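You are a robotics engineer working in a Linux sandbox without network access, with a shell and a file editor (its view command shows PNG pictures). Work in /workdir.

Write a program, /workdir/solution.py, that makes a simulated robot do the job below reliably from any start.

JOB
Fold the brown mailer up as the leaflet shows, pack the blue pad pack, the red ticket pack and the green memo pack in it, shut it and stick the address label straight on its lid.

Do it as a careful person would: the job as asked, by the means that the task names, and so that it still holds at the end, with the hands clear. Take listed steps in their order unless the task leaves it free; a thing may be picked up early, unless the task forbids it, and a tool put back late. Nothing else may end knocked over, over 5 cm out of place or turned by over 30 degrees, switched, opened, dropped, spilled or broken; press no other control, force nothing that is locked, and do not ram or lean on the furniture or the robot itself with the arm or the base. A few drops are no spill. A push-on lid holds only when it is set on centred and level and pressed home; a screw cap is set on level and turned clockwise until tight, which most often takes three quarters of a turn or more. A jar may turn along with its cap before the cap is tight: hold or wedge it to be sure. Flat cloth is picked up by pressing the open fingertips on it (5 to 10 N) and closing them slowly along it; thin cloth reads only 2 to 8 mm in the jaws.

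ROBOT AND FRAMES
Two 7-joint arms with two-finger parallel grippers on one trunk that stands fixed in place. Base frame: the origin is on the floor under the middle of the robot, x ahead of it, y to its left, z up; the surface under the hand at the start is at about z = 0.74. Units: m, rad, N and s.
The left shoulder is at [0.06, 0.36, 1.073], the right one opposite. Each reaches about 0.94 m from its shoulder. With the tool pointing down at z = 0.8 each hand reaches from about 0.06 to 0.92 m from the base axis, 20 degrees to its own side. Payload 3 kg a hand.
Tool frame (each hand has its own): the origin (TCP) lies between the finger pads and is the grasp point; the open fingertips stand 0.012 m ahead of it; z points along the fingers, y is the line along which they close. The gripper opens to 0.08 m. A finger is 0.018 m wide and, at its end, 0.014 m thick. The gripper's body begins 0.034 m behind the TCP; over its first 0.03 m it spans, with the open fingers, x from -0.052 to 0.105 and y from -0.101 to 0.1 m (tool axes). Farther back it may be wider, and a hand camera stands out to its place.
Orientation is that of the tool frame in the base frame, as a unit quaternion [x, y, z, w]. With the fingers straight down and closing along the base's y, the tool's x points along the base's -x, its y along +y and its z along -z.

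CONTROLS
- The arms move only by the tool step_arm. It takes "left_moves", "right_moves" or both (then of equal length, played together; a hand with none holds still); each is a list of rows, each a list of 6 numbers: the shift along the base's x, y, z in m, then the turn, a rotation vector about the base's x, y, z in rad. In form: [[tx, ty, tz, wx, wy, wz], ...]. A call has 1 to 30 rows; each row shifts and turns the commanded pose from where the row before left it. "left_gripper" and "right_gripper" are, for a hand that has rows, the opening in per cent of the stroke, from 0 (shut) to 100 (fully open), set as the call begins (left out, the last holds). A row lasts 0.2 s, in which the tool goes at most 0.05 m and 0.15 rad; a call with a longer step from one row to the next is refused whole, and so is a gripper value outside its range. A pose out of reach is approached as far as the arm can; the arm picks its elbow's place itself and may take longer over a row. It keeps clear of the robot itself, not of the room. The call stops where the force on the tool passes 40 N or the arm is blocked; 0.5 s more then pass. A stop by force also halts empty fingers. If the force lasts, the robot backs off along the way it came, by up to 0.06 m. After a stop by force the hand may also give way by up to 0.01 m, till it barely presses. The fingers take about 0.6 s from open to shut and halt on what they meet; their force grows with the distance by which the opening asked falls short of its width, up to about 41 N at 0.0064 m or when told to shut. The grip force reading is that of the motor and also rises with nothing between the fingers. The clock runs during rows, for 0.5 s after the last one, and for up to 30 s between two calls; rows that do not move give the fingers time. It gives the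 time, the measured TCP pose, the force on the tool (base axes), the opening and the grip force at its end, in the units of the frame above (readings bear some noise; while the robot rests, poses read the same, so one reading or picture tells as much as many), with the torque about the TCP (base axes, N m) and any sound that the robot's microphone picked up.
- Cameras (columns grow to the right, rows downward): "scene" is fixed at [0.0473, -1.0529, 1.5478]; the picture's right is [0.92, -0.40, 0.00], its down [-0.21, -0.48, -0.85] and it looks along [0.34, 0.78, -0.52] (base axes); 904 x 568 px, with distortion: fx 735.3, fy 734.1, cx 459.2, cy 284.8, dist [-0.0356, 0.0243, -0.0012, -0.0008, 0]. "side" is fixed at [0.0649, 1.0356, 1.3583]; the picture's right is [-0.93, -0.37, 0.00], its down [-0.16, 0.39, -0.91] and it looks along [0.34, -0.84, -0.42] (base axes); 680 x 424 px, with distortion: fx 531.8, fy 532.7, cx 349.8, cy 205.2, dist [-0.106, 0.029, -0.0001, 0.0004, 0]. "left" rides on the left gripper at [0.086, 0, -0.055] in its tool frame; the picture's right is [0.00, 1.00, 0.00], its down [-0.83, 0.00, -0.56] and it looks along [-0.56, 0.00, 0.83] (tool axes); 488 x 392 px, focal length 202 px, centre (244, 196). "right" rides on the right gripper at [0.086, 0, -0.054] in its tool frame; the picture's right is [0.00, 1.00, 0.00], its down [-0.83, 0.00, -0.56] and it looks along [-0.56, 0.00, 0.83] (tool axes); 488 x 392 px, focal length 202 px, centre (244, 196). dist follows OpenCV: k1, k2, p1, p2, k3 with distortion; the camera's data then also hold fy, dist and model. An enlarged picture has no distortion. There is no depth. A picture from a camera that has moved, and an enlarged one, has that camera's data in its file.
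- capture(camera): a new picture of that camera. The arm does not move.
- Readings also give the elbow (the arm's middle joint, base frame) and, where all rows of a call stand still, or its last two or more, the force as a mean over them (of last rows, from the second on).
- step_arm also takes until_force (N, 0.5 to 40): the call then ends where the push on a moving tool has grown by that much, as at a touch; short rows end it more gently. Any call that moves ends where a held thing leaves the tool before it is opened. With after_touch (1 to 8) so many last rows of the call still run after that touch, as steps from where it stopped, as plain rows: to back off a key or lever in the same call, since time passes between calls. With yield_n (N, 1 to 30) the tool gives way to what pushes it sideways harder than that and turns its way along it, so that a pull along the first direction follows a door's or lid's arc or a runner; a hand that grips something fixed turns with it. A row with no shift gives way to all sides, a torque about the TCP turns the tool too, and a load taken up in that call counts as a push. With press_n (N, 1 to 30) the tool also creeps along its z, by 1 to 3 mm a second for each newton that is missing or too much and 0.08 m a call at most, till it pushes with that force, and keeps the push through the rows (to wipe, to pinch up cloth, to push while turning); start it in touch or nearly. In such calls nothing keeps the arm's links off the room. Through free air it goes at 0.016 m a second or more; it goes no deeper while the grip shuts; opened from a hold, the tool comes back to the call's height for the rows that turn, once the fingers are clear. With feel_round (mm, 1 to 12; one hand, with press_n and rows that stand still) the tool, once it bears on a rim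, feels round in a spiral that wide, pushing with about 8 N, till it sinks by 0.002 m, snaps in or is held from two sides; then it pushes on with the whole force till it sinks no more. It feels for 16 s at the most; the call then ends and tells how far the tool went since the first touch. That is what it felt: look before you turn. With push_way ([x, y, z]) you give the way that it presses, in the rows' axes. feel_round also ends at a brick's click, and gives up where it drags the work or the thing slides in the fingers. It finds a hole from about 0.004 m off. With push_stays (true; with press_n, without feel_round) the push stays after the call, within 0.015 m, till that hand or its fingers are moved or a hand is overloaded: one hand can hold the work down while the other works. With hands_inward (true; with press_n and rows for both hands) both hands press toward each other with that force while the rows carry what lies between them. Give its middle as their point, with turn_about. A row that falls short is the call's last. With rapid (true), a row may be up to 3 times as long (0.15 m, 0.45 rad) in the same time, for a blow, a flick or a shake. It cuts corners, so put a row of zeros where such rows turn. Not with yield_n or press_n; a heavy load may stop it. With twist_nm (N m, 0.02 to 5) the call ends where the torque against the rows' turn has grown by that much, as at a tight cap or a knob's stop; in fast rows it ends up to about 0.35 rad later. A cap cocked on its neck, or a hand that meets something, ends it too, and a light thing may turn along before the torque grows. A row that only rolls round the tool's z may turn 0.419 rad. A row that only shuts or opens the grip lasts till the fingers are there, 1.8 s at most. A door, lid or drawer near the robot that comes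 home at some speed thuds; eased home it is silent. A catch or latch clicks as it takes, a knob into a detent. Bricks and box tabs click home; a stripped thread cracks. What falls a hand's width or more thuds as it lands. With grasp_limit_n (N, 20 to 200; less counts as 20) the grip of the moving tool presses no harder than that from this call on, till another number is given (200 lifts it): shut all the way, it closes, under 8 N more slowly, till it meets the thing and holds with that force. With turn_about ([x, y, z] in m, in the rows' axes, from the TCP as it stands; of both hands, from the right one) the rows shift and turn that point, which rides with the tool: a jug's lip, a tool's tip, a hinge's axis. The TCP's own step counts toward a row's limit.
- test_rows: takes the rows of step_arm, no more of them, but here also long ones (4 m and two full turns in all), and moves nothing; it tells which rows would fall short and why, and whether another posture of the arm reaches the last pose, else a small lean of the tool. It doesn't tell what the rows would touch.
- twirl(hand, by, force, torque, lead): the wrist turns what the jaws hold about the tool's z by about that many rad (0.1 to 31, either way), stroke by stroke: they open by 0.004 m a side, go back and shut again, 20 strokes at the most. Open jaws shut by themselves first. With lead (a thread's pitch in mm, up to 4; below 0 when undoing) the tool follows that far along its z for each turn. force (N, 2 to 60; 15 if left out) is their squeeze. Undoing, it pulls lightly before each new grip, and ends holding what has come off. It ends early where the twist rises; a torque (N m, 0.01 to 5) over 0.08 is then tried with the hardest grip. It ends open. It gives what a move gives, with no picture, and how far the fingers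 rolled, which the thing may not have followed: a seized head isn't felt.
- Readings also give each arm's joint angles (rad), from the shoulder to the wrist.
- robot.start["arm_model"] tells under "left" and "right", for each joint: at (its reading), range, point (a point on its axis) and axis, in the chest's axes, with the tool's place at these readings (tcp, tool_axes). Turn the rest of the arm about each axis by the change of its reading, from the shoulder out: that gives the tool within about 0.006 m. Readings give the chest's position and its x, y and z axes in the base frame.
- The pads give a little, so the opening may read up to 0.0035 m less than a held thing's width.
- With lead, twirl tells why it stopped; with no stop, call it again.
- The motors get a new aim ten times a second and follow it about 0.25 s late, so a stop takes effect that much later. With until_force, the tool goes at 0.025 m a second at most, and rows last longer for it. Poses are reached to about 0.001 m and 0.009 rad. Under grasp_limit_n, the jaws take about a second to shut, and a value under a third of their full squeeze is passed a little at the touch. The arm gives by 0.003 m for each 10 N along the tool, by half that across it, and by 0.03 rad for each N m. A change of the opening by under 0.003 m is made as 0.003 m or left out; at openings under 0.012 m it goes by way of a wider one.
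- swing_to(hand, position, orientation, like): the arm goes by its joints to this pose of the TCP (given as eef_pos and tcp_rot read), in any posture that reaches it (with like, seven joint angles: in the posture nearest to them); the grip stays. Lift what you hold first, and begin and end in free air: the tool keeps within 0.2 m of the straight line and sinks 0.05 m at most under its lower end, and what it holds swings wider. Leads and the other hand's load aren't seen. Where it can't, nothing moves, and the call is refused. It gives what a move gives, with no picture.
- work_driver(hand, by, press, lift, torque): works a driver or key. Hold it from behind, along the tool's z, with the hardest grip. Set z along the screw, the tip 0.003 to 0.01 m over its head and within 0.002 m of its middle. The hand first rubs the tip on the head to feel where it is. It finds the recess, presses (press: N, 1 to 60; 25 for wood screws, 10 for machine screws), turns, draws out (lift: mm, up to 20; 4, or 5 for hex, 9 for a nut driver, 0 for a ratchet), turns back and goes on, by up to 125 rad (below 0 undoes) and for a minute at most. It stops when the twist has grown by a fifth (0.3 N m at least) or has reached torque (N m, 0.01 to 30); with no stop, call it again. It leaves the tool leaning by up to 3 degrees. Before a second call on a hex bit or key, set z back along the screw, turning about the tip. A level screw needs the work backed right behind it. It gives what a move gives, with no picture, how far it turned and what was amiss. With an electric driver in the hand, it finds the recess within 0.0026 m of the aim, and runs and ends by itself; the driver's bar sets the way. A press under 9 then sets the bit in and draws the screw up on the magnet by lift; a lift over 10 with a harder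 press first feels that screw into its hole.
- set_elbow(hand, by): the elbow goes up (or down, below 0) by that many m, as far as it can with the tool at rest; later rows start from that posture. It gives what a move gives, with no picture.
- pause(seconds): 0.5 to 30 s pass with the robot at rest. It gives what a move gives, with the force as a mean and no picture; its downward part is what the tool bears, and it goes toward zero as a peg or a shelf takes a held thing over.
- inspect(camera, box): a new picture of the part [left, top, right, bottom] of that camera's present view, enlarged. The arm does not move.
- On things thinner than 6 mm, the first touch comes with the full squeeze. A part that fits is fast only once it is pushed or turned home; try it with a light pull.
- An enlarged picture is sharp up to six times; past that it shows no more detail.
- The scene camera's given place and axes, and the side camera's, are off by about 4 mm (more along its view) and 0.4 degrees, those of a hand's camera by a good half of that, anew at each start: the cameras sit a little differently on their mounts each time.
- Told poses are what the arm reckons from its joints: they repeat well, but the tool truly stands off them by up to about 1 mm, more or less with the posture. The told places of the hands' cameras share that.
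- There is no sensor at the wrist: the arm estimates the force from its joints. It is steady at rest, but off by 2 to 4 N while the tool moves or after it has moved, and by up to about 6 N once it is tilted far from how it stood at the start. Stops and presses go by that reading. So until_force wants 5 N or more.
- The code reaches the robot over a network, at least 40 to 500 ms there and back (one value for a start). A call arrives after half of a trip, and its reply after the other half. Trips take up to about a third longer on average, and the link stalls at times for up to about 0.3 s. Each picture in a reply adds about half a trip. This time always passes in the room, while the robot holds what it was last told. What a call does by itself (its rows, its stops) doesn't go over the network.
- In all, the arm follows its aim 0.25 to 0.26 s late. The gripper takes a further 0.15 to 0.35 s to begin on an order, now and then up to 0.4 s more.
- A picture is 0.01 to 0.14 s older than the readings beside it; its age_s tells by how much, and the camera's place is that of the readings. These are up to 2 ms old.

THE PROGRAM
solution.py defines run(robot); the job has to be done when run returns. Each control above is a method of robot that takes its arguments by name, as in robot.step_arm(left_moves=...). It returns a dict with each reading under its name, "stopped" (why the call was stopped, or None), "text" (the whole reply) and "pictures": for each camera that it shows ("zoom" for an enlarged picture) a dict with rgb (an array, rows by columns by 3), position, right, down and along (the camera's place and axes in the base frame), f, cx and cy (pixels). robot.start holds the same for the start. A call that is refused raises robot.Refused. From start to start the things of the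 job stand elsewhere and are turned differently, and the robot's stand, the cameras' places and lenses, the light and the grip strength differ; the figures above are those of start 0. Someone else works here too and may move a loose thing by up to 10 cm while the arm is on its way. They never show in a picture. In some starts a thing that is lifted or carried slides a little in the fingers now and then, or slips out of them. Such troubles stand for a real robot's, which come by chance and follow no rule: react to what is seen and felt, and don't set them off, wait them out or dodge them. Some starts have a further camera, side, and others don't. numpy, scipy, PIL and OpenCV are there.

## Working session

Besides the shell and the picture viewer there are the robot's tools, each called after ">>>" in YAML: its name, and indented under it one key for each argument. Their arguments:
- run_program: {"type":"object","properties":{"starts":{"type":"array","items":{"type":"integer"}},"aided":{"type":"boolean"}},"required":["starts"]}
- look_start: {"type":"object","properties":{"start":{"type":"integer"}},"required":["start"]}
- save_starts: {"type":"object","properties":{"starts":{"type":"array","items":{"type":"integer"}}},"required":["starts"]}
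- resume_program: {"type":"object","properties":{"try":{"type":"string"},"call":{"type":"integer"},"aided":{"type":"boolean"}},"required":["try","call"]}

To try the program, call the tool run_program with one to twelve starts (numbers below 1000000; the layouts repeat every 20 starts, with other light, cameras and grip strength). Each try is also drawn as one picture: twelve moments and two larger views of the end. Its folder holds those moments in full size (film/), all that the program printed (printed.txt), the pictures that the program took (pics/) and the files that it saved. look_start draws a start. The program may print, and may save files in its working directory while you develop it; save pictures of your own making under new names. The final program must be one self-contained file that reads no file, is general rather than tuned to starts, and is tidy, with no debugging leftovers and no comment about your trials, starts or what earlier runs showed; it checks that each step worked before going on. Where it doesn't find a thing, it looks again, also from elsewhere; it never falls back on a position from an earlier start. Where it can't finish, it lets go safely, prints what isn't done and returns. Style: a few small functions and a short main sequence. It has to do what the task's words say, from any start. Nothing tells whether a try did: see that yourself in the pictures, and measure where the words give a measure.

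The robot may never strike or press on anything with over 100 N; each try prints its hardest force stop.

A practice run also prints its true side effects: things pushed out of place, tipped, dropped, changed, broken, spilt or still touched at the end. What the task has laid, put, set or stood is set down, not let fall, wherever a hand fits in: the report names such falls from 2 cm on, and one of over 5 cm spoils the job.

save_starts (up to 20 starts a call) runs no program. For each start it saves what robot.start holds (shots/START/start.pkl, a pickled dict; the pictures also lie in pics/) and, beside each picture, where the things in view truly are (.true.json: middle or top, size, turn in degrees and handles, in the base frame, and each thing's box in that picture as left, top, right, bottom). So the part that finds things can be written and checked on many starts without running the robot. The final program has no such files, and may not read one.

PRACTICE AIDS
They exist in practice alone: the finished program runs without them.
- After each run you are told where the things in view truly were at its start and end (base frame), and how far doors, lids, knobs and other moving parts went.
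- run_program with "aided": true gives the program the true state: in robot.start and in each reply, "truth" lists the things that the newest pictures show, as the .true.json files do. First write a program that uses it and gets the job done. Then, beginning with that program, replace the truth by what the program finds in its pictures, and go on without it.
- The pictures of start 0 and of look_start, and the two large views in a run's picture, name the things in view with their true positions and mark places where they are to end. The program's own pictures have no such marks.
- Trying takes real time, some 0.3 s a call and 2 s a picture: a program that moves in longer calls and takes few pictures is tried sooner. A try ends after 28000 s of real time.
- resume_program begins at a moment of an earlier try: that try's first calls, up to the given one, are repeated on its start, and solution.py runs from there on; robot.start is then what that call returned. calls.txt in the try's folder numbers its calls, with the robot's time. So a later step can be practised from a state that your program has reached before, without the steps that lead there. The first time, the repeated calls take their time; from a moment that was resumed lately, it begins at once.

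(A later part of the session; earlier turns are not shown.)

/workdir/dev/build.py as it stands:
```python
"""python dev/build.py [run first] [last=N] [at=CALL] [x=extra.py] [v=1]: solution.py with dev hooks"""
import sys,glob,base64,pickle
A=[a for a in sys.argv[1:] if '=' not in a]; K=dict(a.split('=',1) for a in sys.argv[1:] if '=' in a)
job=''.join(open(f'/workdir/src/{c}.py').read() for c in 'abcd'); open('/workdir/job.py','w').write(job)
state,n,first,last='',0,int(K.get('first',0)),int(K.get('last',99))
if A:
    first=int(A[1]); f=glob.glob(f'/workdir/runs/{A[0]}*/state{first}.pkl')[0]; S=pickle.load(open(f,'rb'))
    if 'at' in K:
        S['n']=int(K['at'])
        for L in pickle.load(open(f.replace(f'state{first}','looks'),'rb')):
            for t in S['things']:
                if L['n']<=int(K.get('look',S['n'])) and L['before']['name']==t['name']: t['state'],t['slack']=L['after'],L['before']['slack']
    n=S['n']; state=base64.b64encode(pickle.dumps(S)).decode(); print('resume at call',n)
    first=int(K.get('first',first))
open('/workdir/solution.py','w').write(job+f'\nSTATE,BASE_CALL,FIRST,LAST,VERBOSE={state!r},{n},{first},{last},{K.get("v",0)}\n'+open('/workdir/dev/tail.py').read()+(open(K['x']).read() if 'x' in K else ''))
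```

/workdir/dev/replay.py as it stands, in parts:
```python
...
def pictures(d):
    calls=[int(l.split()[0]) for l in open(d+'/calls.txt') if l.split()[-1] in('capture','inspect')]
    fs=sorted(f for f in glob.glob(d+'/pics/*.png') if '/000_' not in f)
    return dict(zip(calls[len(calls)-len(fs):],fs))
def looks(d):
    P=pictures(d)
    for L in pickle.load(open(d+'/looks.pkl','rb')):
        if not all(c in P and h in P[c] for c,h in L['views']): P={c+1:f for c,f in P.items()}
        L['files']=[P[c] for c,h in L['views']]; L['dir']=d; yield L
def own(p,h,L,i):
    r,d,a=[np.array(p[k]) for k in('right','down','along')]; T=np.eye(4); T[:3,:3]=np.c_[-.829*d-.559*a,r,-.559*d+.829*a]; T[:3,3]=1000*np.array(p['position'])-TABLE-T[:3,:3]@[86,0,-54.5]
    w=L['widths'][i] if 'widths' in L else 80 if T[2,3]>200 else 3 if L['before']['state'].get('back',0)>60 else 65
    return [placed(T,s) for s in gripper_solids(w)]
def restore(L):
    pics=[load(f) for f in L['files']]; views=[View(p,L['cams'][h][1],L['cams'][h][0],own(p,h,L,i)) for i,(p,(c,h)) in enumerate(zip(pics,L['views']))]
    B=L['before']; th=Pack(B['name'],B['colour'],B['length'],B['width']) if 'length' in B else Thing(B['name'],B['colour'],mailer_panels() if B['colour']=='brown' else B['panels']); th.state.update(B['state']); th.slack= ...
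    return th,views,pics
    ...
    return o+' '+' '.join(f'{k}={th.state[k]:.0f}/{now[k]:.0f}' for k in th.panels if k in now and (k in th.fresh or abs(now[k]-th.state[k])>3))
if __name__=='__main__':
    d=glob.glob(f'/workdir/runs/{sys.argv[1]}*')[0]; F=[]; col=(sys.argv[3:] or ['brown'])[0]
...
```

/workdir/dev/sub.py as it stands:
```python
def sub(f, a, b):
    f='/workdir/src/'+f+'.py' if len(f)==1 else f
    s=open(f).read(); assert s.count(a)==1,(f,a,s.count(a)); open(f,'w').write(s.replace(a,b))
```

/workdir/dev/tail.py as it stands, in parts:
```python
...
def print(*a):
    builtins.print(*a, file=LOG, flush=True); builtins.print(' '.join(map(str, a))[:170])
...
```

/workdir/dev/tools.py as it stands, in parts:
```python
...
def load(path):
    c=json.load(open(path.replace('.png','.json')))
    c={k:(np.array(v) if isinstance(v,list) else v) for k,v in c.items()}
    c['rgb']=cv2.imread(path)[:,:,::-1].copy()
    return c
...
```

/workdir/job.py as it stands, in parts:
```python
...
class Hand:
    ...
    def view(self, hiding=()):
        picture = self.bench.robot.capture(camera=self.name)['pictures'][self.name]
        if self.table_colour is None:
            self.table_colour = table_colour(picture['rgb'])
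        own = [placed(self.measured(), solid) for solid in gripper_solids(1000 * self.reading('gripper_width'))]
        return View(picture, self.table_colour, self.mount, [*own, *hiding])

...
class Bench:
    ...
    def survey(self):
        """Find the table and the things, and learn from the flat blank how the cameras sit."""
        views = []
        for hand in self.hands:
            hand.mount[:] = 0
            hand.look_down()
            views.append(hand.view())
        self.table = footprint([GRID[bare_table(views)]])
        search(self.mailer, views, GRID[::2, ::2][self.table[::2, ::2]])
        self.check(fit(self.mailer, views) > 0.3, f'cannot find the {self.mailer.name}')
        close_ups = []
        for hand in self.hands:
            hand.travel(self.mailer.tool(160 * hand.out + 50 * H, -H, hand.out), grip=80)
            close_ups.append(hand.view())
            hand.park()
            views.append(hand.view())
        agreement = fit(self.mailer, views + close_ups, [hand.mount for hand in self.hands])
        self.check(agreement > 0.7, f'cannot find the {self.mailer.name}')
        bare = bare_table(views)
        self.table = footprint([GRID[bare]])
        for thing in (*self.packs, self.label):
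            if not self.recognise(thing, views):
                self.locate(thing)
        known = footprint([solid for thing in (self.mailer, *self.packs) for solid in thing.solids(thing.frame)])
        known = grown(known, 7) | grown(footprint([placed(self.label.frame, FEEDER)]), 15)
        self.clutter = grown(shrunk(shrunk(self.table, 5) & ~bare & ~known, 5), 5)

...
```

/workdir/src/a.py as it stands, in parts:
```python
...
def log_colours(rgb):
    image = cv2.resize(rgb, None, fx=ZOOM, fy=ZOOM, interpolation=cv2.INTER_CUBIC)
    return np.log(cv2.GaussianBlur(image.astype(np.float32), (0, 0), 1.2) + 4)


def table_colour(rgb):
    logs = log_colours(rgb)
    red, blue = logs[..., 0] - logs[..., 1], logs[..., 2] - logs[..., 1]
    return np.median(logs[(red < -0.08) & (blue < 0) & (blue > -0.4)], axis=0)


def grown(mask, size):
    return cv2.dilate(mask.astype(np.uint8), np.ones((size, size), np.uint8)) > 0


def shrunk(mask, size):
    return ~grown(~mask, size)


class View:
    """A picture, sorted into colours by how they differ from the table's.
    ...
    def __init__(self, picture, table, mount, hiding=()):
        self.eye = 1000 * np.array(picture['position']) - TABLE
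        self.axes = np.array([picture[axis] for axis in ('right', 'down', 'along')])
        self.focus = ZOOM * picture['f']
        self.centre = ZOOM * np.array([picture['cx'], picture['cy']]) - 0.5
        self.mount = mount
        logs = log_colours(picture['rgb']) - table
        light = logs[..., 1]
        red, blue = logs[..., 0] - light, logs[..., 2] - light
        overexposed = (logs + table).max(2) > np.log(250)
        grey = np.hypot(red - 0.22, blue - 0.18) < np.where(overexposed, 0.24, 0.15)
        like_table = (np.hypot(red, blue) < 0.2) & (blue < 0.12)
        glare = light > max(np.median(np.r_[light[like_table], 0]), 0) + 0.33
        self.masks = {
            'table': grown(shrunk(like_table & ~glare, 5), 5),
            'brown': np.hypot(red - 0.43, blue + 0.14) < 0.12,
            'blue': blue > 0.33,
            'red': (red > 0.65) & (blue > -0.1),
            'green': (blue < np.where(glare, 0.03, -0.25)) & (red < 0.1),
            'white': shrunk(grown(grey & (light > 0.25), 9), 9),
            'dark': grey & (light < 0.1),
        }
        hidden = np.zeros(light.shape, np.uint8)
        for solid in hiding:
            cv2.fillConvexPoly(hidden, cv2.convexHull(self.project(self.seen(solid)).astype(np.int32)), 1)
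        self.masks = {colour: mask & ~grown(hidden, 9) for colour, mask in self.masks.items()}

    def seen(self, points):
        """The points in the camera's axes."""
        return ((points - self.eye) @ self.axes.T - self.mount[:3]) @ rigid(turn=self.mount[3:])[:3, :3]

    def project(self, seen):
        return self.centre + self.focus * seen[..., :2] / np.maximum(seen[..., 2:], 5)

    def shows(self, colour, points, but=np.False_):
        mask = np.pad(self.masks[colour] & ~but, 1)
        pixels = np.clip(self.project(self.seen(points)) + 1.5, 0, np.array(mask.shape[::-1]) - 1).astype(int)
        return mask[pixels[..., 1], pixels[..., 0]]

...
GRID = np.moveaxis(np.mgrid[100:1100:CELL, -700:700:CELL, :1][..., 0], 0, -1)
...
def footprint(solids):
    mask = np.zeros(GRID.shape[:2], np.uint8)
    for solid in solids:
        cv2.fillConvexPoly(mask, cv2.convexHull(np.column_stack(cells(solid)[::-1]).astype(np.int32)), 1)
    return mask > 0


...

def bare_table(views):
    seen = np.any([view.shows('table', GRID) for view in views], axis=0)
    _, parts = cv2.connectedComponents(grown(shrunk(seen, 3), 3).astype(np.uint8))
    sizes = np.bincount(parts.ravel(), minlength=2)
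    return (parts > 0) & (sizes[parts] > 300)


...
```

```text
truly, at the start (base frame, m): brown mailer middle [0.367, -0.053, 0.741], turned -106.0 degrees; blue pad pack middle [0.519, 0.225, 0.748], turned -174.0 degrees; brown mailer inside top [0.371, -0.055, 0.743], turned -106.0 degrees; red ticket pack middle [0.56, 0.128, 0.748], turned -166.0 degrees; green memo pack middle [0.378, 0.264, 0.748], turned 37.0 degrees; address label middle [0.484, -0.309, 0.816], turned -92.0 degrees; label feeder middle [0.537, -0.311, 0.777], turned -92.0 degrees; brown mailer right lid wing middle [0.505, -0.195, 0.741], turned to 0.0 degrees (shut 90.0, open 0.0); brown mailer tuck flap middle [0.612, -0.124, 0.741], turned to -0.0 degrees (shut 90.0, open 0.0); brown mailer lid middle [0.533, -0.101, 0.741], turned to -0.0 degrees (shut 90.0, open 0.0); brown mailer right back ear middle [0.421, -0.176, 0.741], turned to 0.0 degrees (shut 90.0, open 0.0); brown mailer left inner wall middle [0.422, 0.135, 0.741], turned to -0.0 degrees (shut 90.0, open 0.0); brown mailer back wall middle [0.451, -0.078, 0.741], turned to -0.0 degrees (shut 90.0, open 0.0); brown mailer left wall top middle [0.411, 0.098, 0.741], turned to -0.0 degrees (shut 90.0, open 0.0); brown mailer left lid wing middle [0.56, -0.007, 0.741], turned to 0.0 degrees (shut 90.0, open 0.0); mailer leaflet middle [0.828, -0.098, 0.873], turned -83.0 degrees
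truly, at the end (base frame, m): brown mailer middle [0.503, 0.003, 0.741], turned -98.0 degrees; blue pad pack middle [0.503, 0.003, 0.751], turned -98.0 degrees; brown mailer inside top [0.507, 0.002, 0.743], turned -98.0 degrees; red ticket pack middle [0.502, 0.004, 0.767], turned -99.0 degrees; green memo pack middle [0.503, 0.006, 0.783], turned 81.0 degrees; address label middle [0.502, -0.016, 0.812], turned -97.0 degrees; label feeder middle [0.537, -0.31, 0.777], turned -92.0 degrees; brown mailer right wall top middle [0.492, -0.077, 0.813], turned to 87.0 degrees (shut 90.0, open 0.0); brown mailer left wall top middle [0.514, 0.082, 0.813], turned to 86.3 degrees (shut 90.0, open 0.0); brown mailer right outer wall middle [0.492, -0.08, 0.777], turned to 89.6 degrees (shut 90.0, open 0.0); brown mailer left front ear middle [0.485, 0.086, 0.776], turned to 89.5 degrees (shut 90.0, open 0.0); brown mailer right lid wing middle [0.495, -0.069, 0.784], turned to 89.2 degrees (shut 90.0, open 0.0); brown mailer left outer wall middle [0.515, 0.085, 0.777], turned to 89.6 degrees (shut 90.0, open 0.0); brown mailer right inner wall middle [0.493, -0.073, 0.778], turned to 92.4 degrees (shut 90.0, open 0.0); brown mailer right back ear middle [0.52, -0.08, 0.775], turned to 90.0 degrees (shut 90.0, open 0.0); brown mailer right front ear middle [0.463, -0.073, 0.776], turned to 89.7 degrees (shut 90.0, open 0.0)
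truly, parts that move: brown mailer right lid wing turns from 90 (shut) to 0 (open) degrees: 0 at the start, -11.3 to 160.9 on the way, 89.2 at the end; brown mailer tuck flap turns from 90 (shut) to 0 (open) degrees: -0 at the start, -0 to 114.5 on the way, 88.1 at the end; brown mailer lid turns from 90 (shut) to 0 (open) degrees: -0 at the start, -102.9 to 91.5 on the way, 91.5 at the end; brown mailer right back ear turns from 90 (shut) to 0 (open) degrees: 0 at the start, -21.2 to 164.4 on the way, 90 at the end; brown mailer left inner wall turns from 90 (shut) to 0 (open) degrees: -0 at the start, -0 to 110 on the way, 93.1 at the end; brown mailer back wall turns from 90 (shut) to 0 (open) degrees: -0 at the start, -0 to 145.5 on the way, 91 at the end; brown mailer left wall top turns from 90 (shut) to 0 (open) degrees: -0 at the start, -0 to 91 on the way, 86.3 at the end; brown mailer left lid wing turns from 90 (shut) to 0 (open) degrees: 0 at the start, -1.4 to 158.4 on the way, 89.2 at the end
END #558 1218s cpu 60

start 150: the program ran to its end; ended at 1238 s after 545 calls; force stops 0; side effects: none; picture: runs/106_start150/film.png
truly, at the start (base frame, m): brown mailer middle [0.527, -0.008, 0.741], turned -105.0 degrees; blue pad pack middle [0.729, 0.252, 0.748], turned 151.0 degrees; brown mailer inside top [0.531, -0.009, 0.743], turned -105.0 degrees; red ticket pack middle [0.733, 0.136, 0.748], turned 30.0 degrees; green memo pack middle [0.49, 0.24, 0.748], turned 83.0 degrees; address label middle [0.643, -0.294, 0.816], turned -89.0 degrees; brown mailer left inner wall middle [0.577, 0.181, 0.741], turned to -0.0 degrees (shut 90.0, open 0.0); brown mailer left wall top middle [0.567, 0.144, 0.741], turned to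 -0.0 degrees (shut 90.0, open 0.0); brown mailer left outer wall middle [0.557, 0.107, 0.741], turned to -0.0 degrees (shut 90.0, open 0.0); brown mailer left front ear middle [0.47, 0.113, 0.741], turned to -0.0 degrees (shut 90.0, open 0.0); brown mailer right outer wall middle [0.496, -0.123, 0.741], turned to -0.0 degrees (shut 90.0, open 0.0); brown mailer right wall top middle [0.486, -0.161, 0.741], turned to -0.0 degrees (shut 90.0, open 0.0); brown mailer right back ear middle [0.583, -0.13, 0.741], turned to 0.0 degrees (shut 90.0, open 0.0); brown mailer left back ear middle [0.636, 0.069, 0.741], turned to 0.0 degrees (shut 90.0, open 0.0); brown mailer right inner wall middle [0.477, -0.198, 0.741], turned to -0.0 degrees (shut 90.0, open 0.0); brown mailer right front ear middle [0.418, -0.086, 0.741], turned to -0.0 degrees (shut 90.0, open 0.0)
truly, at the end (base frame, m): brown mailer middle [0.501, 0.001, 0.741], turned -90.0 degrees; blue pad pack middle [0.502, -0.001, 0.751], turned -90.0 degrees; brown mailer inside top [0.505, 0.001, 0.743], turned -90.0 degrees; red ticket pack middle [0.501, -0.001, 0.767], turned 90.0 degrees; green memo pack middle [0.501, 0.001, 0.783], turned -91.0 degrees; address label middle [0.502, -0.016, 0.812], turned -90.0 degrees; brown mailer right wall top middle [0.501, -0.079, 0.813], turned to 85.6 degrees (shut 90.0, open 0.0); brown mailer left wall top middle [0.501, 0.081, 0.813], turned to 89.1 degrees (shut 90.0, open 0.0); brown mailer right outer wall middle [0.501, -0.083, 0.777], turned to 89.6 degrees (shut 90.0, open 0.0); brown mailer right front ear middle [0.472, -0.079, 0.776], turned to 89.8 degrees (shut 90.0, open 0.0); brown mailer left outer wall middle [0.501, 0.084, 0.777], turned to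 89.6 degrees (shut 90.0, open 0.0); brown mailer right lid wing middle [0.503, -0.071, 0.784], turned to 90.4 degrees (shut 90.0, open 0.0); brown mailer right inner wall middle [0.501, -0.076, 0.778], turned to 93.8 degrees (shut 90.0, open 0.0); brown mailer left front ear middle [0.472, 0.081, 0.776], turned to 89.5 degrees (shut 90.0, open 0.0); brown mailer left lid wing middle [0.504, 0.073, 0.784], turned to 89.2 degrees (shut 90.0, open 0.0); brown mailer left inner wall middle [0.501, 0.077, 0.778], turned to 90.3 degrees (shut 90.0, open 0.0)
truly, parts that move: brown mailer left inner wall turns from 90 (shut) to 0 (open) degrees: -0 at the start, -0 to 109.6 on the way, 90.3 at the end; brown mailer left wall top turns from 90 (shut) to 0 (open) degrees: -0 at the start, -0 to 96.3 on the way, 89.1 at the end; brown mailer left outer wall turns from 90 (shut) to 0 (open) degrees: -0 at the start, -0 to 90.4 on the way, 89.6 at the end; brown mailer left front ear turns from 90 (shut) to 0 (open) degrees: -0 at the start, -8.8 to 154.3 on the way, 89.5 at the end; brown mailer right outer wall turns from 90 (shut) to 0 (open) degrees: -0 at the start, -0 to 90.4 on the way, 89.6 at the end; brown mailer right wall top turns from 90 (shut) to 0 (open) degrees: -0 at the start, -0.4 to 98.9 on the way, 85.6 at the end; brown mailer right back ear turns from 90 (shut) to 0 (open) degrees: 0 at the start, -24 to 165.6 on the way, 90 at the end; brown mailer left back ear turns from 90 (shut) to 0 (open) degrees: 0 at the start, -24 to 151.8 on the way, 89.5 at the end
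END #545 1238s cpu 59
```

```bash
cd /workdir
sed -n 1,75p runs/106_start134/log.txt | cut -c1-150
```

```text
== 0 find the things #0 0s cpu 0
 #12 24s survey blue [639.4 352.9  23.2] q0.88 s0.75
 #12 24s survey red [594.  251.4 -15.3] q0.92 s0.67
 #12 24s survey green [389.9 342.7  71.2] q1.00 s0.83
 #12 24s survey white [ 572.5 -164.6  -21.4] q0.92 s1.00 slope0 pitch0 z76
== 1 make room #12 24s cpu 14
 #14 24s make_room blue [639.5 353.   23.2] q1.00 s0.75
 #14 24s make_room red [595.  254.1 -15.7] q0.96 s0.67
 #14 24s make_room green [390.  342.8  71.2] q1.00 s0.83
 #17 45s fetch red [595.7 251.4 -14.6] q1.00 s0.75
 #27 66s make_room red [648.1 262.4  20.6] q0.84 s0.75
 #31 73s fetch green [390.1 343.   71.3] q1.00 s0.83
 #41 93s make_room green [468.6 369.8  67.7] q1.00 s0.58
== 2 raise the front wall #41 93s cpu 18
 #43 93s locate_all brown [395.4  56.   15.1] q0.99 s0.98 
 #43 93s locate_all blue [638.6 352.7  23.3] q1.00 s0.75
 #43 93s locate_all red [647.5 261.9  20.3] q0.85 s0.75
 #43 93s locate_all green [468.7 369.6  67.6] q1.00 s0.50
  place [281.4  76.   15.1]
 #47 105s drag brown [395.9  56.9  14.9] q0.92 s0.86 
   #49 drag touch [1, 1] stopped in row 6 (left hand): the force on the tool changed by as much as was asked; the commanded p
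   #51 slide stopped in row 30 (left hand): the force on the tool passed its limit at 40 N (the reading []
 #55 126s slide brown [298.   64.8  14.3] q0.93 s0.91 
  place [276.   74.8  14.3]
 #59 134s drag brown [297.8  65.9  14.1] q0.92 s0.84 
   #61 drag touch [2, 1] 
   #63 slide stopped in row 6 (left hand): the force on the tool passed its limit at 56 N (the readings []
 #67 149s slide brown [288.   67.3  14. ] q0.94 s0.91 
  place [278.   77.3  14. ]
 #71 157s drag brown [288.   68.4  13.9] q0.90 s0.79 
   #73 drag touch [2, 0] 
   #75 slide stopped in row 3 (left hand): the force on the tool passed its limit at 49 N (the readings []
 #79 172s slide brown [288.1  67.3  14.1] q0.95 s0.91 
  place [282.1  77.3  14.1]
 #83 180s drag brown [288.1  68.3  14. ] q0.87 s0.82 
   #85 drag touch [2, 1] 
 #91 194s slide brown [283.7  73.7  13.9] q0.95 s0.91 
  place [277.7  73.7  13.9]
 #95 202s drag brown [284.1  74.7  13.6] q0.86 s0.80 
   #97 drag touch [3, 1] 
 #103 217s slide brown [278.9  72.6  14. ] q0.92 s0.91 
 #108 227s pin brown [278.2  74.   13.9] q0.86 s0.84 
   #110 pin touch [4, 1] 
   #114 lift_front_wall  ["right hand out of reach, approached as far as the arm can: row 2 (row 2: the arm would meet the robot's body; "]
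raise the front wall: right hand: out of reach
 #122 262s locate_all brown [279.4  72.1  14. ] q0.93 s0.86 front=31
 #122 262s locate_all blue [639.3 353.2  23.2] q1.00 s0.75
 #122 262s locate_all red [648.5 261.4  21.5] q0.79 s0.75
 #122 262s locate_all green [469.2 369.7  67.4] q1.00 s0.58
  place [417.4  22.1  14. ]
 #126 272s drag brown [279.9  73.4  13.6] q0.90 s0.77 
   #128 drag touch [2, 0] 
   #130 slide stopped in row 2 (left hand): the force on the tool passed its limit at 40 N (the readings []
 #134 286s slide brown [279.3  71.7  14. ] q0.96 s0.89 
  place [417.3  21.7  14. ]
 #137 295s drag brown [280.   73.6  13.6] q0.88 s0.79 
   #139 drag touch [2, 1] 
   #141 slide stopped in row 25 (left hand): the force on the tool passed its limit at 40 N (the reading []
 #145 314s slide brown [349.4  55.   16.6] q0.87 s0.96 
  place [423.4  55.   16.6]
 #148 324s drag brown [349.8  55.9  16.4] q0.88 s0.84 
   #150 drag touch [2, 2] 
 #156 343s slide brown [424.6  57.6  18. ] q0.95 s0.95 
  place [278.6  77.6  18. ]
 #160 354s drag brown [424.9  58.8  17.9] q0.93 s0.88 
   #162 drag touch [0, 1] 
 #169 378s slide brown [271.6  64.8  17.1] q0.95 s0.95 
  place [277.6  74.8  17.1]
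 #173 386s drag brown [274.5  67.9  15.8] q0.71 s0.80 
   #175 drag touch [2, 1] 
 #181 400s slide brown [275.2  70.   17.1] q0.93 s0.93 
 #186 410s pin brown [273.5  71.2  17.3] q0.96 s0.86 
   #188 pin touch [3, 1] 
   #192 lift_front_wall  ["right hand out of reach, approached as far as the arm can: row 2 (row 2: the arm would meet the robot's body; "]
raise the front wall: right hand: out of reach
```

```bash
cd /workdir; grep -n "== 7" -A45 runs/106_start140/log.txt | cut -c1-170; sed -n 405,432p runs/106_start140/calls.txt | tr '\n' ';'
```

```text
112:== 7 fold the left wing and the tuck #350 798s cpu 42
113- #352 798s locate_all brown [535.   -7.7   7.9] q1.00 s0.79 
114- #352 798s locate_all blue [687.5 211.8 -89.4] q0.99 s0.75
115- #352 798s locate_all red [559.1 259.2  -0.1] q0.97 s0.83
116- #352 798s locate_all green [330.4 229.8  67.3] q0.91 s0.67
117-  place [510.   40.   -7.5]
118- #356 808s hold_side brown [535.5  -9.2   7.9] q1.00 s0.77 
119- #362 818s action brown [509.7  39.9  -6.9] q0.99 s0.73 
120- #371 840s crease brown [509.6  39.8  -7.2] q1.00 s0.79 lwing=92
121- #381 864s crease brown [509.9  39.9  -7.3] q1.00 s0.62 lid=-57 tuck=59
122-== 8 put the packs in #384 873s cpu 45
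123- #386 873s locate_all brown [510.1  40.3  -7.4] q1.00 s0.70 
124- #386 873s locate_all blue [687.9 212.  -89.4] q1.00 s0.79
125- #386 873s locate_all red [559.5 259.1  -0.1] q0.98 s0.83
126- #386 873s locate_all green [330.7 229.6  67. ] q0.90 s0.67
127-  place [486. -20.   0.]
128- #390 881s hold_front brown [509.4  39.6  -7.1] q1.00 s0.70 
129- #397 893s action brown [485.5 -18.4   0.1] q1.00 s0.66 
130- #403 908s pin_rim brown [487.5 -16.9   0.2] q1.00 s0.77 
131-   #405 pin_rim touch [2, 3] 
132- #408 914s put_in brown [487.7 -16.7   0.2] q1.00 s0.64 
133- #408 914s put_in blue [687.5 211.6 -89.4] q1.00 s0.83
134- #411 923s fetch blue [677.7 152.9 -89.4] q0.99 s0.67
135- #414 927s fetch blue [677.5 151.2 -89.4] q0.98 s0.75
136-   #419 stow stopped in row 13 (left hand): the force on the tool passed its limit at 47 N (the reading []
137-   #423 set_down touch [2, 1] 
138-put the packs in: left hand: stopped in row 13 (left hand): the force on the tool passed its limit at 47 N (the readings are from after the stop); the commanded pose 
139- #433 978s locate_all brown NOT FOUND [487.7 -16.7   0.2] q0.33 s0.05 
140- #433 978s locate_all blue [675.6 165.2 -89.3] q0.93 s0.83
141- #433 978s locate_all red [559.2 258.8   0. ] q1.00 s0.75
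142- #433 978s locate_all green [330.5 229.6  67.3] q0.92 s0.75
143- #436 984s locate_all brown NOT FOUND [487.7 -16.7   0.2] q0.39 s0.05 
144- #439 995s locate_all brown NOT FOUND [487.7 -16.7   0.2] q0.38 s0.05 
145- #442 1004s locate_all brown NOT FOUND [487.7 -16.7   0.2] q0.35 s0.09 
146- #445 1017s locate_all brown NOT FOUND [487.7 -16.7   0.2] q0.32 s0.09 
147-put the packs in: cannot find the brown mailer
148- #447 1017s locate_all brown NOT FOUND [487.7 -16.7   0.2] q0.33 s0.05 
149- #447 1017s locate_all blue [675.5 165.6 -89.2] q0.94 s0.75
150- #447 1017s locate_all red [559.2 259.2   0.1] q1.00 s0.75
151- #447 1017s locate_all green [330.5 229.8  67.3] q0.94 s0.83
152- #450 1031s locate_all brown NOT FOUND [487.7 -16.7   0.2] q0.40 s0.05 
153- #453 1042s locate_all brown NOT FOUND [487.7 -16.7   0.2] q0.37 s0.05 
154- #456 1051s locate_all brown NOT FOUND [487.7 -16.7   0.2] q0.34 s0.09 
155- #459 1065s locate_all brown NOT FOUND [487.7 -16.7   0.2] q0.26 s0.09 
156-put the packs in: cannot find the brown mailer
157- #461 1065s locate_all brown NOT FOUND [487.7 -16.7   0.2] q0.43 s0.07 
405 911.8 s step_arm;406 914.1 s step_arm;407 914.2 s capture;408 914.4 s capture;409 922.6 s step_arm;410 922.7 s capture;411 922.9 s capture;412 926.6 s step_arm;413 926.7 s capture;414 926.8 s capture;415 928.8 s step_arm;416 931.9 s step_arm;417 933.5 s step_arm;418 939.5 s step_arm;419 942.5 s step_arm;420 944.9 s step_arm;421 948.0 s step_arm;422 954.0 s step_arm;423 955.9 s step_arm;424 958.1 s step_arm;425 960.0 s step_arm;426 961.8 s step_arm;427 964.0 s step_arm;428 970.4 s step_arm;429 972.6 s step_arm;430 974.8 s step_arm;431 977.7 s step_arm;432 977.8 s capture;
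```

```bash
cd /workdir/dev; export OMP_NUM_THREADS=1 OPENBLAS_NUM_THREADS=1; grep -n "== 2" -A14 ../runs/097_start114/log.txt | cut -c1-110; cat > tabmap.py <<'EOF'
"""python tabmap.py runs..: table maps with the first picture of each hand"""
from replay import *
rows=[]
for r in sys.argv[1:]:
    d=glob.glob(f'/workdir/runs/{r}*')[0]
    S=pickle.load(open(d+'/state1.pkl','rb')); M={k:np.unpackbits(S['maps'][k])[:GRID[...,0].size].reshape(GRID.shape[:2])>0 for k in('table','clutter')}
    L=[L for L in looks(d)][0]; th,views,pics=restore(L); bare=bare_table(views)
    im=np.dstack([M['table']*90+bare*90]*3).astype(np.uint8); im[M['clutter']]=(0,0,200)
    print(r,'front edge',[int(GRID[M['table'][:,j],j,0].min()) for j in range(90,200,12) if M['table'][:,j].any()])
    im=cv2.resize(im[::-1,::-1],(549,392),interpolation=0); F=[im]
    for v,p in list(zip(views,pics))[:2]+list(zip(views,pics))[-1:]:
        a=p['rgb'][:,:,::-1].copy(); m=v.masks['table'][::2,::2]; a[m&~shrunk(m,3)]=(255,0,255); F.append(a)
    rows.append(np.hstack(F))
cv2.imwrite('/workdir/pics/a.png',np.vstack(rows))
EOF
python tabmap.py 106_start134 097_start114
```

```text
14:== 2 raise the front wall #41 88s cpu 22
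15- #43 88s locate_all brown [397.1  57.6  14.6] q0.99 s0.96 
16- #43 88s locate_all blue [642.5 352.7  22.8] q1.00 s0.75
17- #43 88s locate_all red [649.5 259.   22.8] q0.73 s0.75
18- #43 88s locate_all green [471.8 369.5  66.8] q1.00 s0.58
19-  place [383.1  27.6  14.6]
20- #47 98s drag brown [396.9  57.   14.7] q0.89 s0.88 
21-   #49 drag touch [1, 2] stopped in row 6 (left hand): the force on the tool changed by as much as was aske
22- #55 112s drag brown [385.1  34.9  15. ] q0.98 s0.98 
23-  place [383.1  34.9  15. ]
24- #59 122s pin brown [385.1  34.5  15. ] q0.91 s0.84 
25-   #61 pin touch [1, 3] 
26- #73 154s crease brown [389.   35.1  15.9] q0.85 s0.80 front=26
27- #77 159s pin brown [389.   35.1  15.8] q0.89 s0.82 
28-   #79 pin touch [2, 2] 
106_start134 front edge [200, 190, 190, 190, 190, 190, 190, 190, 190, 190]
097_start114 front edge [295, 295, 295, 295, 295, 295, 295, 295, 295, 295]
```

View /workdir/pics/a.png

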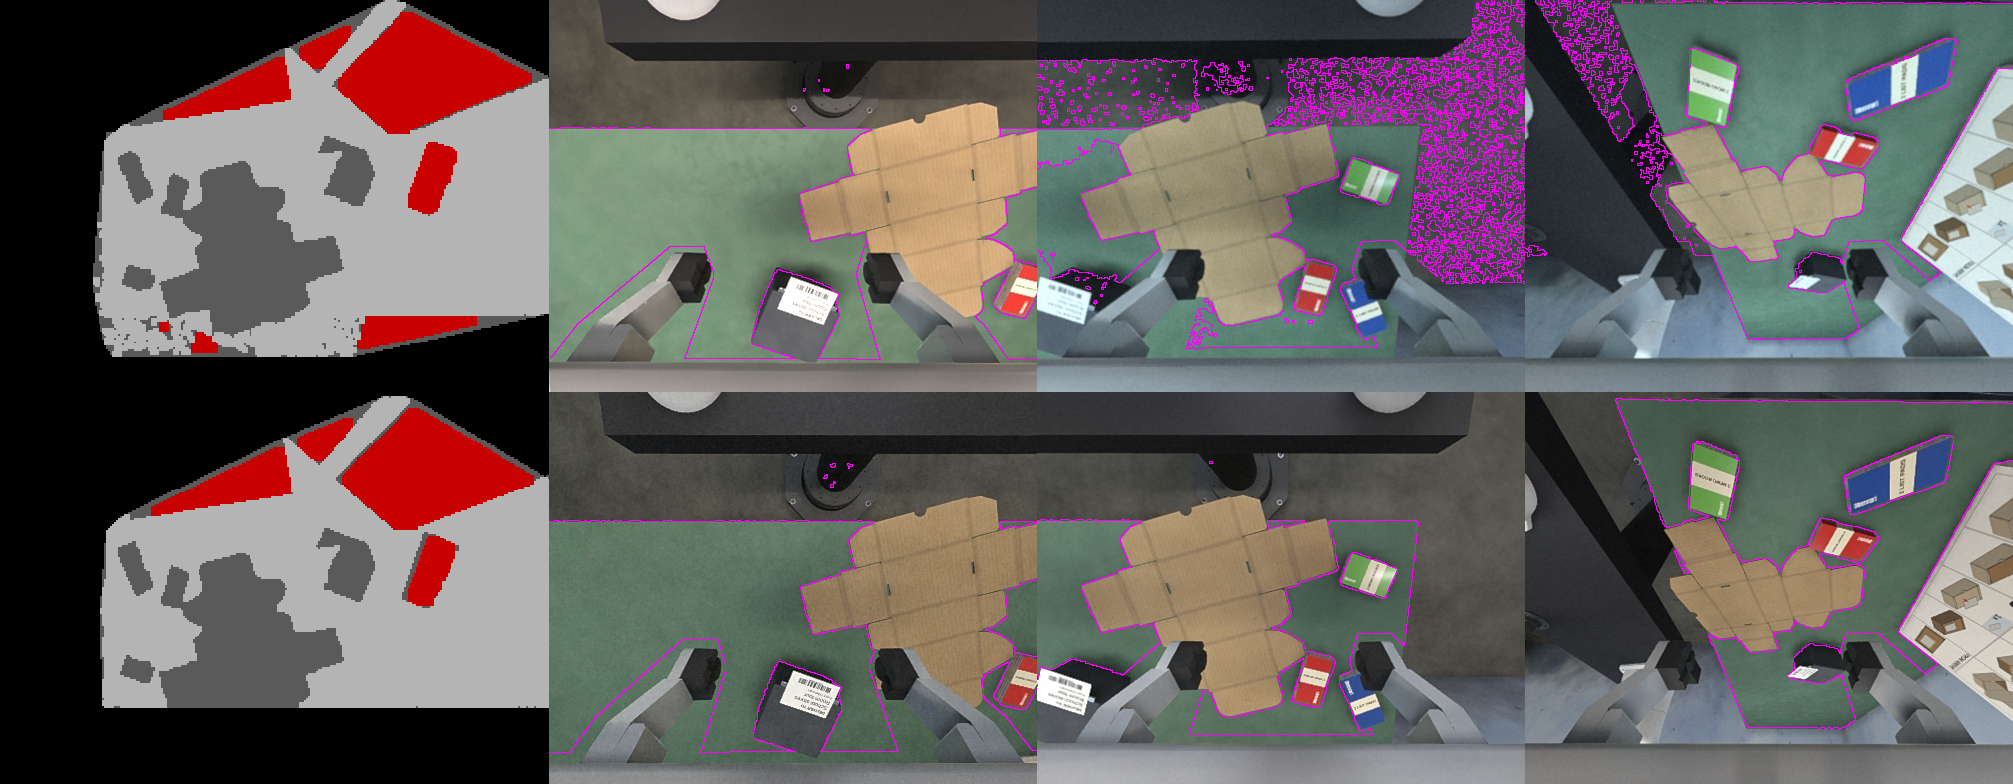

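```bash
cd /workdir/dev; export OMP_NUM_THREADS=1 OPENBLAS_NUM_THREADS=1; cat > tabcol.py <<'EOF'
from replay import *
R=[]
for d in sorted(glob.glob('/workdir/runs/09[57]_*')+glob.glob('/workdir/runs/10[26]_*')):
    try: L=next(looks(d))
    except Exception as e: continue
    th,views,pics=restore(L)
    S=pickle.load(open(d+'/state1.pkl','rb')); tab=np.unpackbits(S['maps']['table'])[:GRID[...,0].size].reshape(GRID.shape[:2])>0
    edge=int(GRID[tab[:,140],140,0].min())
    for v,p,(c,h) in list(zip(views,pics,L['views']))[:2]:
        logs=log_colours(p['rgb']); old=L['cams'][h][1]
        def sample(P):
            px=v.project(v.seen(P.reshape(-1,3))).astype(int); ok=(px>=0).all(1)&(px<[976,784]).all(1); px=px[ok]; return logs[px[:,1],px[:,0]]
        ch=lambda a:np.c_[a[:,0]-a[:,1],a[:,2]-a[:,1],a[:,1]]
        T=ch(sample(GRID[(GRID[...,0]>400)&(GRID[...,0]<600)&(np.abs(GRID[...,1])<330)])); g=T[:,0]+T[:,1]; T=T[(T[:,1]<0.05)&(T[:,1]>-.4)&(T[:,0]<np.percentile(T[:,0],15)+.1)]
        F=ch(sample(GRID[(GRID[...,0]>205)&(GRID[...,0]<235)&(np.abs(GRID[...,1])>120)&(np.abs(GRID[...,1])<400)]))
        o=ch(old[None])[0]; t=np.median(T,0); f=np.median(F,0)
        R.append((np.hypot(*(f-o)[:2]),f"{d[-12:]} {h:5s} edge{edge} old{o.round(2)} table{t.round(2)} floor-table{(f-t).round(2)} |{np.hypot(*(f-t)[:2]):.2f}| |old {np.hypot(*(f-o)[:2]):.2f}| fsd{F.std(0)[:2].round(2)} tsd{T.std(0)[:2].round(2)}",np.hypot(*(f-t)[:2]),np.hypot(*(o-t)[:2])))
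np.set_printoptions(precision=2)
for r in sorted(R)[:12]: print(r[1])
print(len(R),np.percentile([r[2] for r in R],[0,5,25,50,75]),np.percentile([r[3] for r in R],[50,90,100]))
EOF
sed -i 's/^R=\[\]/R=[]; np.set_printoptions(precision=2)/' tabcol.py; python tabcol.py
```

```text
106_start134 left  edge190 old[-0.26 -0.09  4.62] table[-0.34 -0.1   4.71] floor-table[ 0.25  0.07 -0.6 ] |0.26| |old 0.18| fsd[0.02 0.04] tsd[0.03 0.03]
102_start127 right edge340 old[-0.21 -0.16  4.74] table[-0.23 -0.17  4.66] floor-table[ 0.23  0.09 -0.34] |0.25| |old 0.23| fsd[0.03 0.04] tsd[0.02 0.03]
106_start136 left  edge290 old[-0.22 -0.2   4.54] table[-0.23 -0.18  4.53] floor-table[ 0.2   0.12 -0.55] |0.23| |old 0.24| fsd[0.03 0.06] tsd[0.03 0.04]
106_start136 right edge290 old[-0.23 -0.18  4.72] table[-0.22 -0.17  4.58] floor-table[ 0.2   0.11 -0.57] |0.23| |old 0.24| fsd[0.04 0.05] tsd[0.02 0.02]
102_start128 left  edge240 old[-0.17 -0.21  4.62] table[-0.17 -0.2   4.44] floor-table[ 0.21  0.12 -0.48] |0.24| |old 0.24| fsd[0.04 0.06] tsd[0.03 0.03]
097_start108 left  edge240 old[-0.13 -0.23  4.71] table[-0.13 -0.22  4.55] floor-table[ 0.22  0.11 -0.35] |0.24| |old 0.24| fsd[0.03 0.05] tsd[0.03 0.03]
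095_start102 right edge340 old[-0.24 -0.1   4.52] table[-0.24 -0.1   4.48] floor-table[ 0.23  0.09 -0.42] |0.25| |old 0.25| fsd[0.03 0.04] tsd[0.02 0.03]
097_start111 right edge340 old[-0.28 -0.13  4.66] table[-0.28 -0.13  4.64] floor-table[ 0.23  0.09 -0.4 ] |0.25| |old 0.25| fsd[0.03 0.05] tsd[0.02 0.02]
106_start133 right edge290 old[-0.19 -0.21  4.72] table[-0.19 -0.21  4.62] floor-table[ 0.23  0.06 -0.53] |0.24| |old 0.25| fsd[0.04 0.04] tsd[0.02 0.02]
102_start128 right edge240 old[-0.17 -0.22  4.67] table[-0.17 -0.21  4.39] floor-table[ 0.22  0.1  -0.4 ] |0.24| |old 0.25| fsd[0.04 0.06] tsd[0.03 0.03]
097_start113 right edge290 old[-0.23 -0.15  4.75] table[-0.23 -0.15  4.69] floor-table[ 0.23  0.09 -0.42] |0.25| |old 0.25| fsd[0.03 0.04] tsd[0.02 0.03]
106_start137 right edge240 old[-0.22 -0.19  4.87] table[-0.23 -0.18  4.75] floor-table[ 0.24  0.1  -0.34] |0.26| |old 0.25| fsd[0.03 0.04] tsd[0.02 0.02]
88 [0.23 0.24 0.25 0.26 0.26] [0.01 0.02 0.08]
```

```bash
cd /workdir; export OMP_NUM_THREADS=1 OPENBLAS_NUM_THREADS=1; python - <<'EOF'
import sys
sys.path.insert(0,'dev')
from sub import sub
sub('a','''def table_colour(rgb):
    logs = log_colours(rgb)
    red, blue = logs[..., 0] - logs[..., 1], logs[..., 2] - logs[..., 1]
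    return np.median(logs[(red < -0.08) & (blue < 0) & (blue > -0.4)], axis=0)
''','''def table_colour(rgb):
    """The colour of the greenest of the picture's large areas, whatever the camera's cast."""
    logs = log_colours(rgb)[::3, ::3].reshape(-1, 3)
    tints = logs[:, ::2] - logs[:, 1:2]
    greenness = -tints @ (1, 0.5)
    alike = greenness > np.percentile(greenness, 80)
    for _ in range(3):
        alike = np.linalg.norm(tints - np.median(tints[alike], axis=0), axis=1) < 0.12
    return np.median(logs[alike], axis=0)
''')
sub('a','''            'table': grown(shrunk(like_table & ~glare, 5), 5),
''','''            'table': grown(shrunk(like_table & ~glare, 5), 5),
            'surely table': grown(shrunk(like_table & ~glare & (red < 0.12), 5), 5),
''')
sub('a','''def bare_table(views):
    seen = np.any([view.shows('table', GRID) for view in views], axis=0)
''','''def bare_table(views, colour='surely table'):
    seen = np.any([view.shows(colour, GRID) for view in views], axis=0)
''')
sub('c','''        bare = bare_table(views)
        self.table = footprint([GRID[bare]])
''','''        self.table, bare = footprint([GRID[bare_table(views)]]), bare_table(views, 'table')
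''')
EOF
python dev/build.py; cd dev; cat > tabcheck.py <<'EOF'
from replay import *
from multiprocessing import Pool
np.set_printoptions(precision=2)
def one(d):
    try: L=next(looks(d))
    except Exception as e: return
    th,views,pics=restore(L); S=pickle.load(open(d+'/state1.pkl','rb')); old=np.unpackbits(S['maps']['table'])[:GRID[...,0].size].reshape(GRID.shape[:2])>0
    ch=lambda a:np.array([a[0]-a[1],a[2]-a[1],a[1]]); out=[]; rng=np.random.default_rng(1)
    def edges(t): return np.array([GRID[t[:,140],140,0].min(),GRID[t[:,190],190,0].min(),GRID[70,t[70],1].max(),GRID[100,t[100],1].max(),GRID[70,t[70],1].min()],int)
    for cast,noise in (((1,1,1),0),((.85,1,1.15),5),((1.15,1,.85),5)):
        P=[dict(p,rgb=np.clip(p['rgb']*np.array(cast)+noise*rng.normal(size=p['rgb'].shape),0,255).astype(np.uint8)) for p in pics]
        col={h:table_colour(p['rgb']) for p,(c,h) in list(zip(P,L['views']))[:2]}
        V=[View(p,col[h],L['cams'][h][0],own(p,h,L,i)) for i,(p,(c,h)) in enumerate(zip(P,L['views']))]
        out.append(edges(footprint([GRID[bare_table(V)]])))
        if not noise: dc=np.array([ch(col[h])-ch(L['cams'][h][1]) for h in col])
    return d[-12:],edges(old),out,dc
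if __name__=='__main__':
    with Pool(2) as P: R=[r for r in P.map(one,sorted(glob.glob('/workdir/runs/09[57]_*')+glob.glob('/workdir/runs/10[26]_*'))) if r]
    for n,o,e,dc in R:
        if np.abs(e[0]-o).max()>5 or np.abs(np.array(e)-e[0]).max()>5 or np.abs(dc[:,:2]).max()>.02: print(n,o,e[0]-o,e[1]-e[0],e[2]-e[0],dc.ravel())
    D=np.concatenate([r[3] for r in R]); print(len(R),D.mean(0),D.std(0),np.abs(D).max(0))
EOF
python tabcheck.py
```

```text
095_start100 [ 240  240  295  290 -700] [  5   5 -10  -5   0] [0 0 0 0 0] [0 0 0 0 0] [-0. -0.  0.  0.  0. -0.]
095_start101 [ 240  240  450  455 -700] [  5   5 -10 -10   0] [-5 -5  5 -5  0] [ 0  0 10  0  0] [-0. -0.  0. -0. -0.  0.]
095_start103 [ 240  245  395  395 -700] [  0   0  -5 -10   0] [5 0 0 0 0] [5 0 0 0 0] [ 0.  0. -0.  0.  0. -0.]
095_start104 [ 345  345  440  445 -700] [  0   0  -5 -10   0] [ 0  0 -5  0  0] [0 0 0 0 0] [-0.   -0.    0.01 -0.   -0.    0.  ]
095_start105 [ 295  295  485  490 -700] [  0   0  -5 -10   0] [0 0 0 0 0] [0 0 0 0 0] [-0. -0.  0. -0.  0.  0.]
095_start106 [ 295  290  490  490 -700] [  0   5 -10  -5   0] [0 0 5 0 0] [ 0  0  5 -5  0] [-0. -0.  0. -0. -0.  0.]
097_start108 [ 240  240  350  355 -700] [  0   0 -10 -15   0] [ 0  0 -5 -5  0] [ 0  0 -5 -5  0] [ 0.  0.  0.  0.  0. -0.]
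097_start110 [ 395  395  350  345 -700] [  0   0 -15 -10   0] [ 0  5 -5  0  0] [0 0 0 0 0] [-0.    0.    0.01  0.    0.    0.02]
097_start111 [ 340  340  395  400 -700] [  5  10  -5 -10   0] [ 0 -5  5  5  0] [ 0 -5 -5  0  0] [-0.   -0.    0.01 -0.   -0.    0.  ]
097_start112 [ 340  345  345  340 -700] [  5   5 -10  -5   0] [0 0 5 5 0] [0 0 0 5 0] [-0.   -0.    0.01  0.    0.    0.  ]
097_start114 [ 295  295  440  435 -700] [  0   0 -10 -10   0] [0 5 0 0 0] [0 5 0 5 0] [-0.   -0.    0.01 -0.   -0.    0.  ]
097_start116 [ 295  295  495  490 -700] [  0   0 -15 -10   0] [0 0 0 0 0] [0 0 5 0 0] [-0. -0.  0. -0. -0.  0.]
097_start118 [ 295  295  335  340 -700] [  0   0  -5 -10   0] [0 0 0 0 0] [0 0 0 0 0] [-0. -0.  0.  0. -0. -0.]
097_start119 [ 340  345  485  485 -700] [  5   0 -10  -5   0] [ 0  0  0 -5  0] [ 0  0  0 -5  0] [-0. -0.  0. -0. -0.  0.]
102_start120 [ 240  245  295  290 -700] [  5   0 -15 -10   0] [0 0 5 5 0] [0 0 5 5 0] [-0. -0.  0. -0. -0.  0.]
102_start121 [ 240  240  450  445 -700] [  5   5 -10  -5   0] [-5 -5 -5  5  0] [0 0 5 5 0] [ 0.  0.  0. -0. -0.  0.]
102_start123 [ 240  245  395  390 -700] [  0   0 -10 -10   0] [5 0 0 0 0] [5 0 0 0 0] [-0.   -0.    0.   -0.   -0.    0.01]
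102_start124 [ 345  345  460  450 -700] [  0   0 -25 -15   0] [ 0  0  0 -5  0] [0 0 5 5 0] [-0. -0.  0.  0. -0. -0.]
102_start125 [ 295  295  495  490 -700] [  0   0 -10  -5   0] [0 0 0 0 0] [ 0  0  0 -5  0] [-0. -0.  0. -0.  0.  0.]
102_start126 [ 295  295  485  490 -700] [  0   0 -10 -10   0] [0 5 0 0 0] [0 5 0 0 0] [-0.   -0.    0.01 -0.   -0.    0.01]
102_start129 [ 345  345  435  435 -700] [  0   5 -10 -10   0] [0 0 0 0 0] [ 0 -5  0  0  0] [-0.    0.    0.   -0.   -0.    0.01]
102_start130 [ 395  395  335  340 -700] [  0   5  -5 -10   0] [0 0 0 5 0] [0 0 0 0 0] [ 0.   -0.   -0.   -0.   -0.    0.01]
102_start135 [ 345  345  335  335 -700] [  0   0 -10 -10   0] [0 0 5 5 0] [0 0 5 5 0] [-0.  0.  0. -0.  0.  0.]
106_start131 [ 345  345  385  390 -700] [  0   5   0 -10   0] [0 0 0 5 0] [ 0  0 -5  5  0] [-0. -0.  0.  0. -0.  0.]
106_start132 [ 345  345  345  335 -700] [  0   5 -15  -5   0] [ 0  0 -5 -5  0] [0 0 5 0 0] [-0.    0.    0.01  0.   -0.   -0.  ]
106_start134 [ 190  190  455  445 -700] [105 105 -25 -15   0] [0 0 0 0 0] [0 0 0 0 0] [ 0.    0.    0.   -0.08 -0.02  0.2 ]
106_start136 [ 290  285  505  510 -700] [  5   5  -5 -15   0] [0 0 0 0 0] [-5  0  0  0  0] [-0.   -0.    0.   -0.   -0.    0.01]
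106_start138 [ 295  295  335  335 -700] [ 0  0 -5 -5  0] [0 0 5 5 0] [0 0 5 0 0] [ 0.03  0.01  0.03  0.    0.   -0.  ]
106_start140 [ 245  245  290  290 -700] [  0   5 -10 -10   0] [0 0 0 0 0] [0 0 0 0 0] [ 0. -0.  0.  0.  0.  0.]
106_start148 [ 240  245  345  350 -700] [  0   0 -10 -15   0] [5 0 5 0 0] [5 0 0 0 0] [-0.   -0.    0.01 -0.01 -0.    0.01]
106_start150 [ 390  395  330  335 -700] [  5   0  -5 -10   0] [0 0 0 5 0] [0 0 0 5 0] [-0. -0.  0.  0. -0. -0.]
44 [-0.   -0.    0.01] [0.01 0.   0.02] [0.08 0.02 0.2 ]
```

```bash
cd /workdir; ls runs/106_start140/film; grep -n "419\|stow" runs/106_start140/printed.txt | head -3; python - <<'EOF'
import cv2,glob,numpy as np,sys
sys.path.insert(0,'dev')
from replay import *
d='/workdir/runs/106_start140'; P=pictures(d)
fs=[P[c] for c in sorted(P) if 405<c<435]; print([(c,P[c][-13:]) for c in sorted(P) if 405<c<435])
ims=[cv2.imread(f) for f in fs][:8]
cv2.imwrite('pics/a.png',np.vstack([np.hstack(ims[:4]),np.hstack(ims[4:8])]))
EOF
```

```text
00_0s.png
01_49s.png
02_93s.png
03_140s.png
04_197s.png
05_286s.png
06_447s.png
07_627s.png
08_816s.png
09_956s.png
10_1136s.png
11_1308s.png
1:   #419 stow stopped in row 13 (left hand): the force on the tool passed its limit at 47 N (the reading []
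[(407, '458_right.png'), (408, '/459_left.png'), (410, '461_right.png'), (411, '/462_left.png'), (413, '464_right.png'), (414, '/465_left.png'), (432, '484_right.png'), (433, '/485_left.png')]
```

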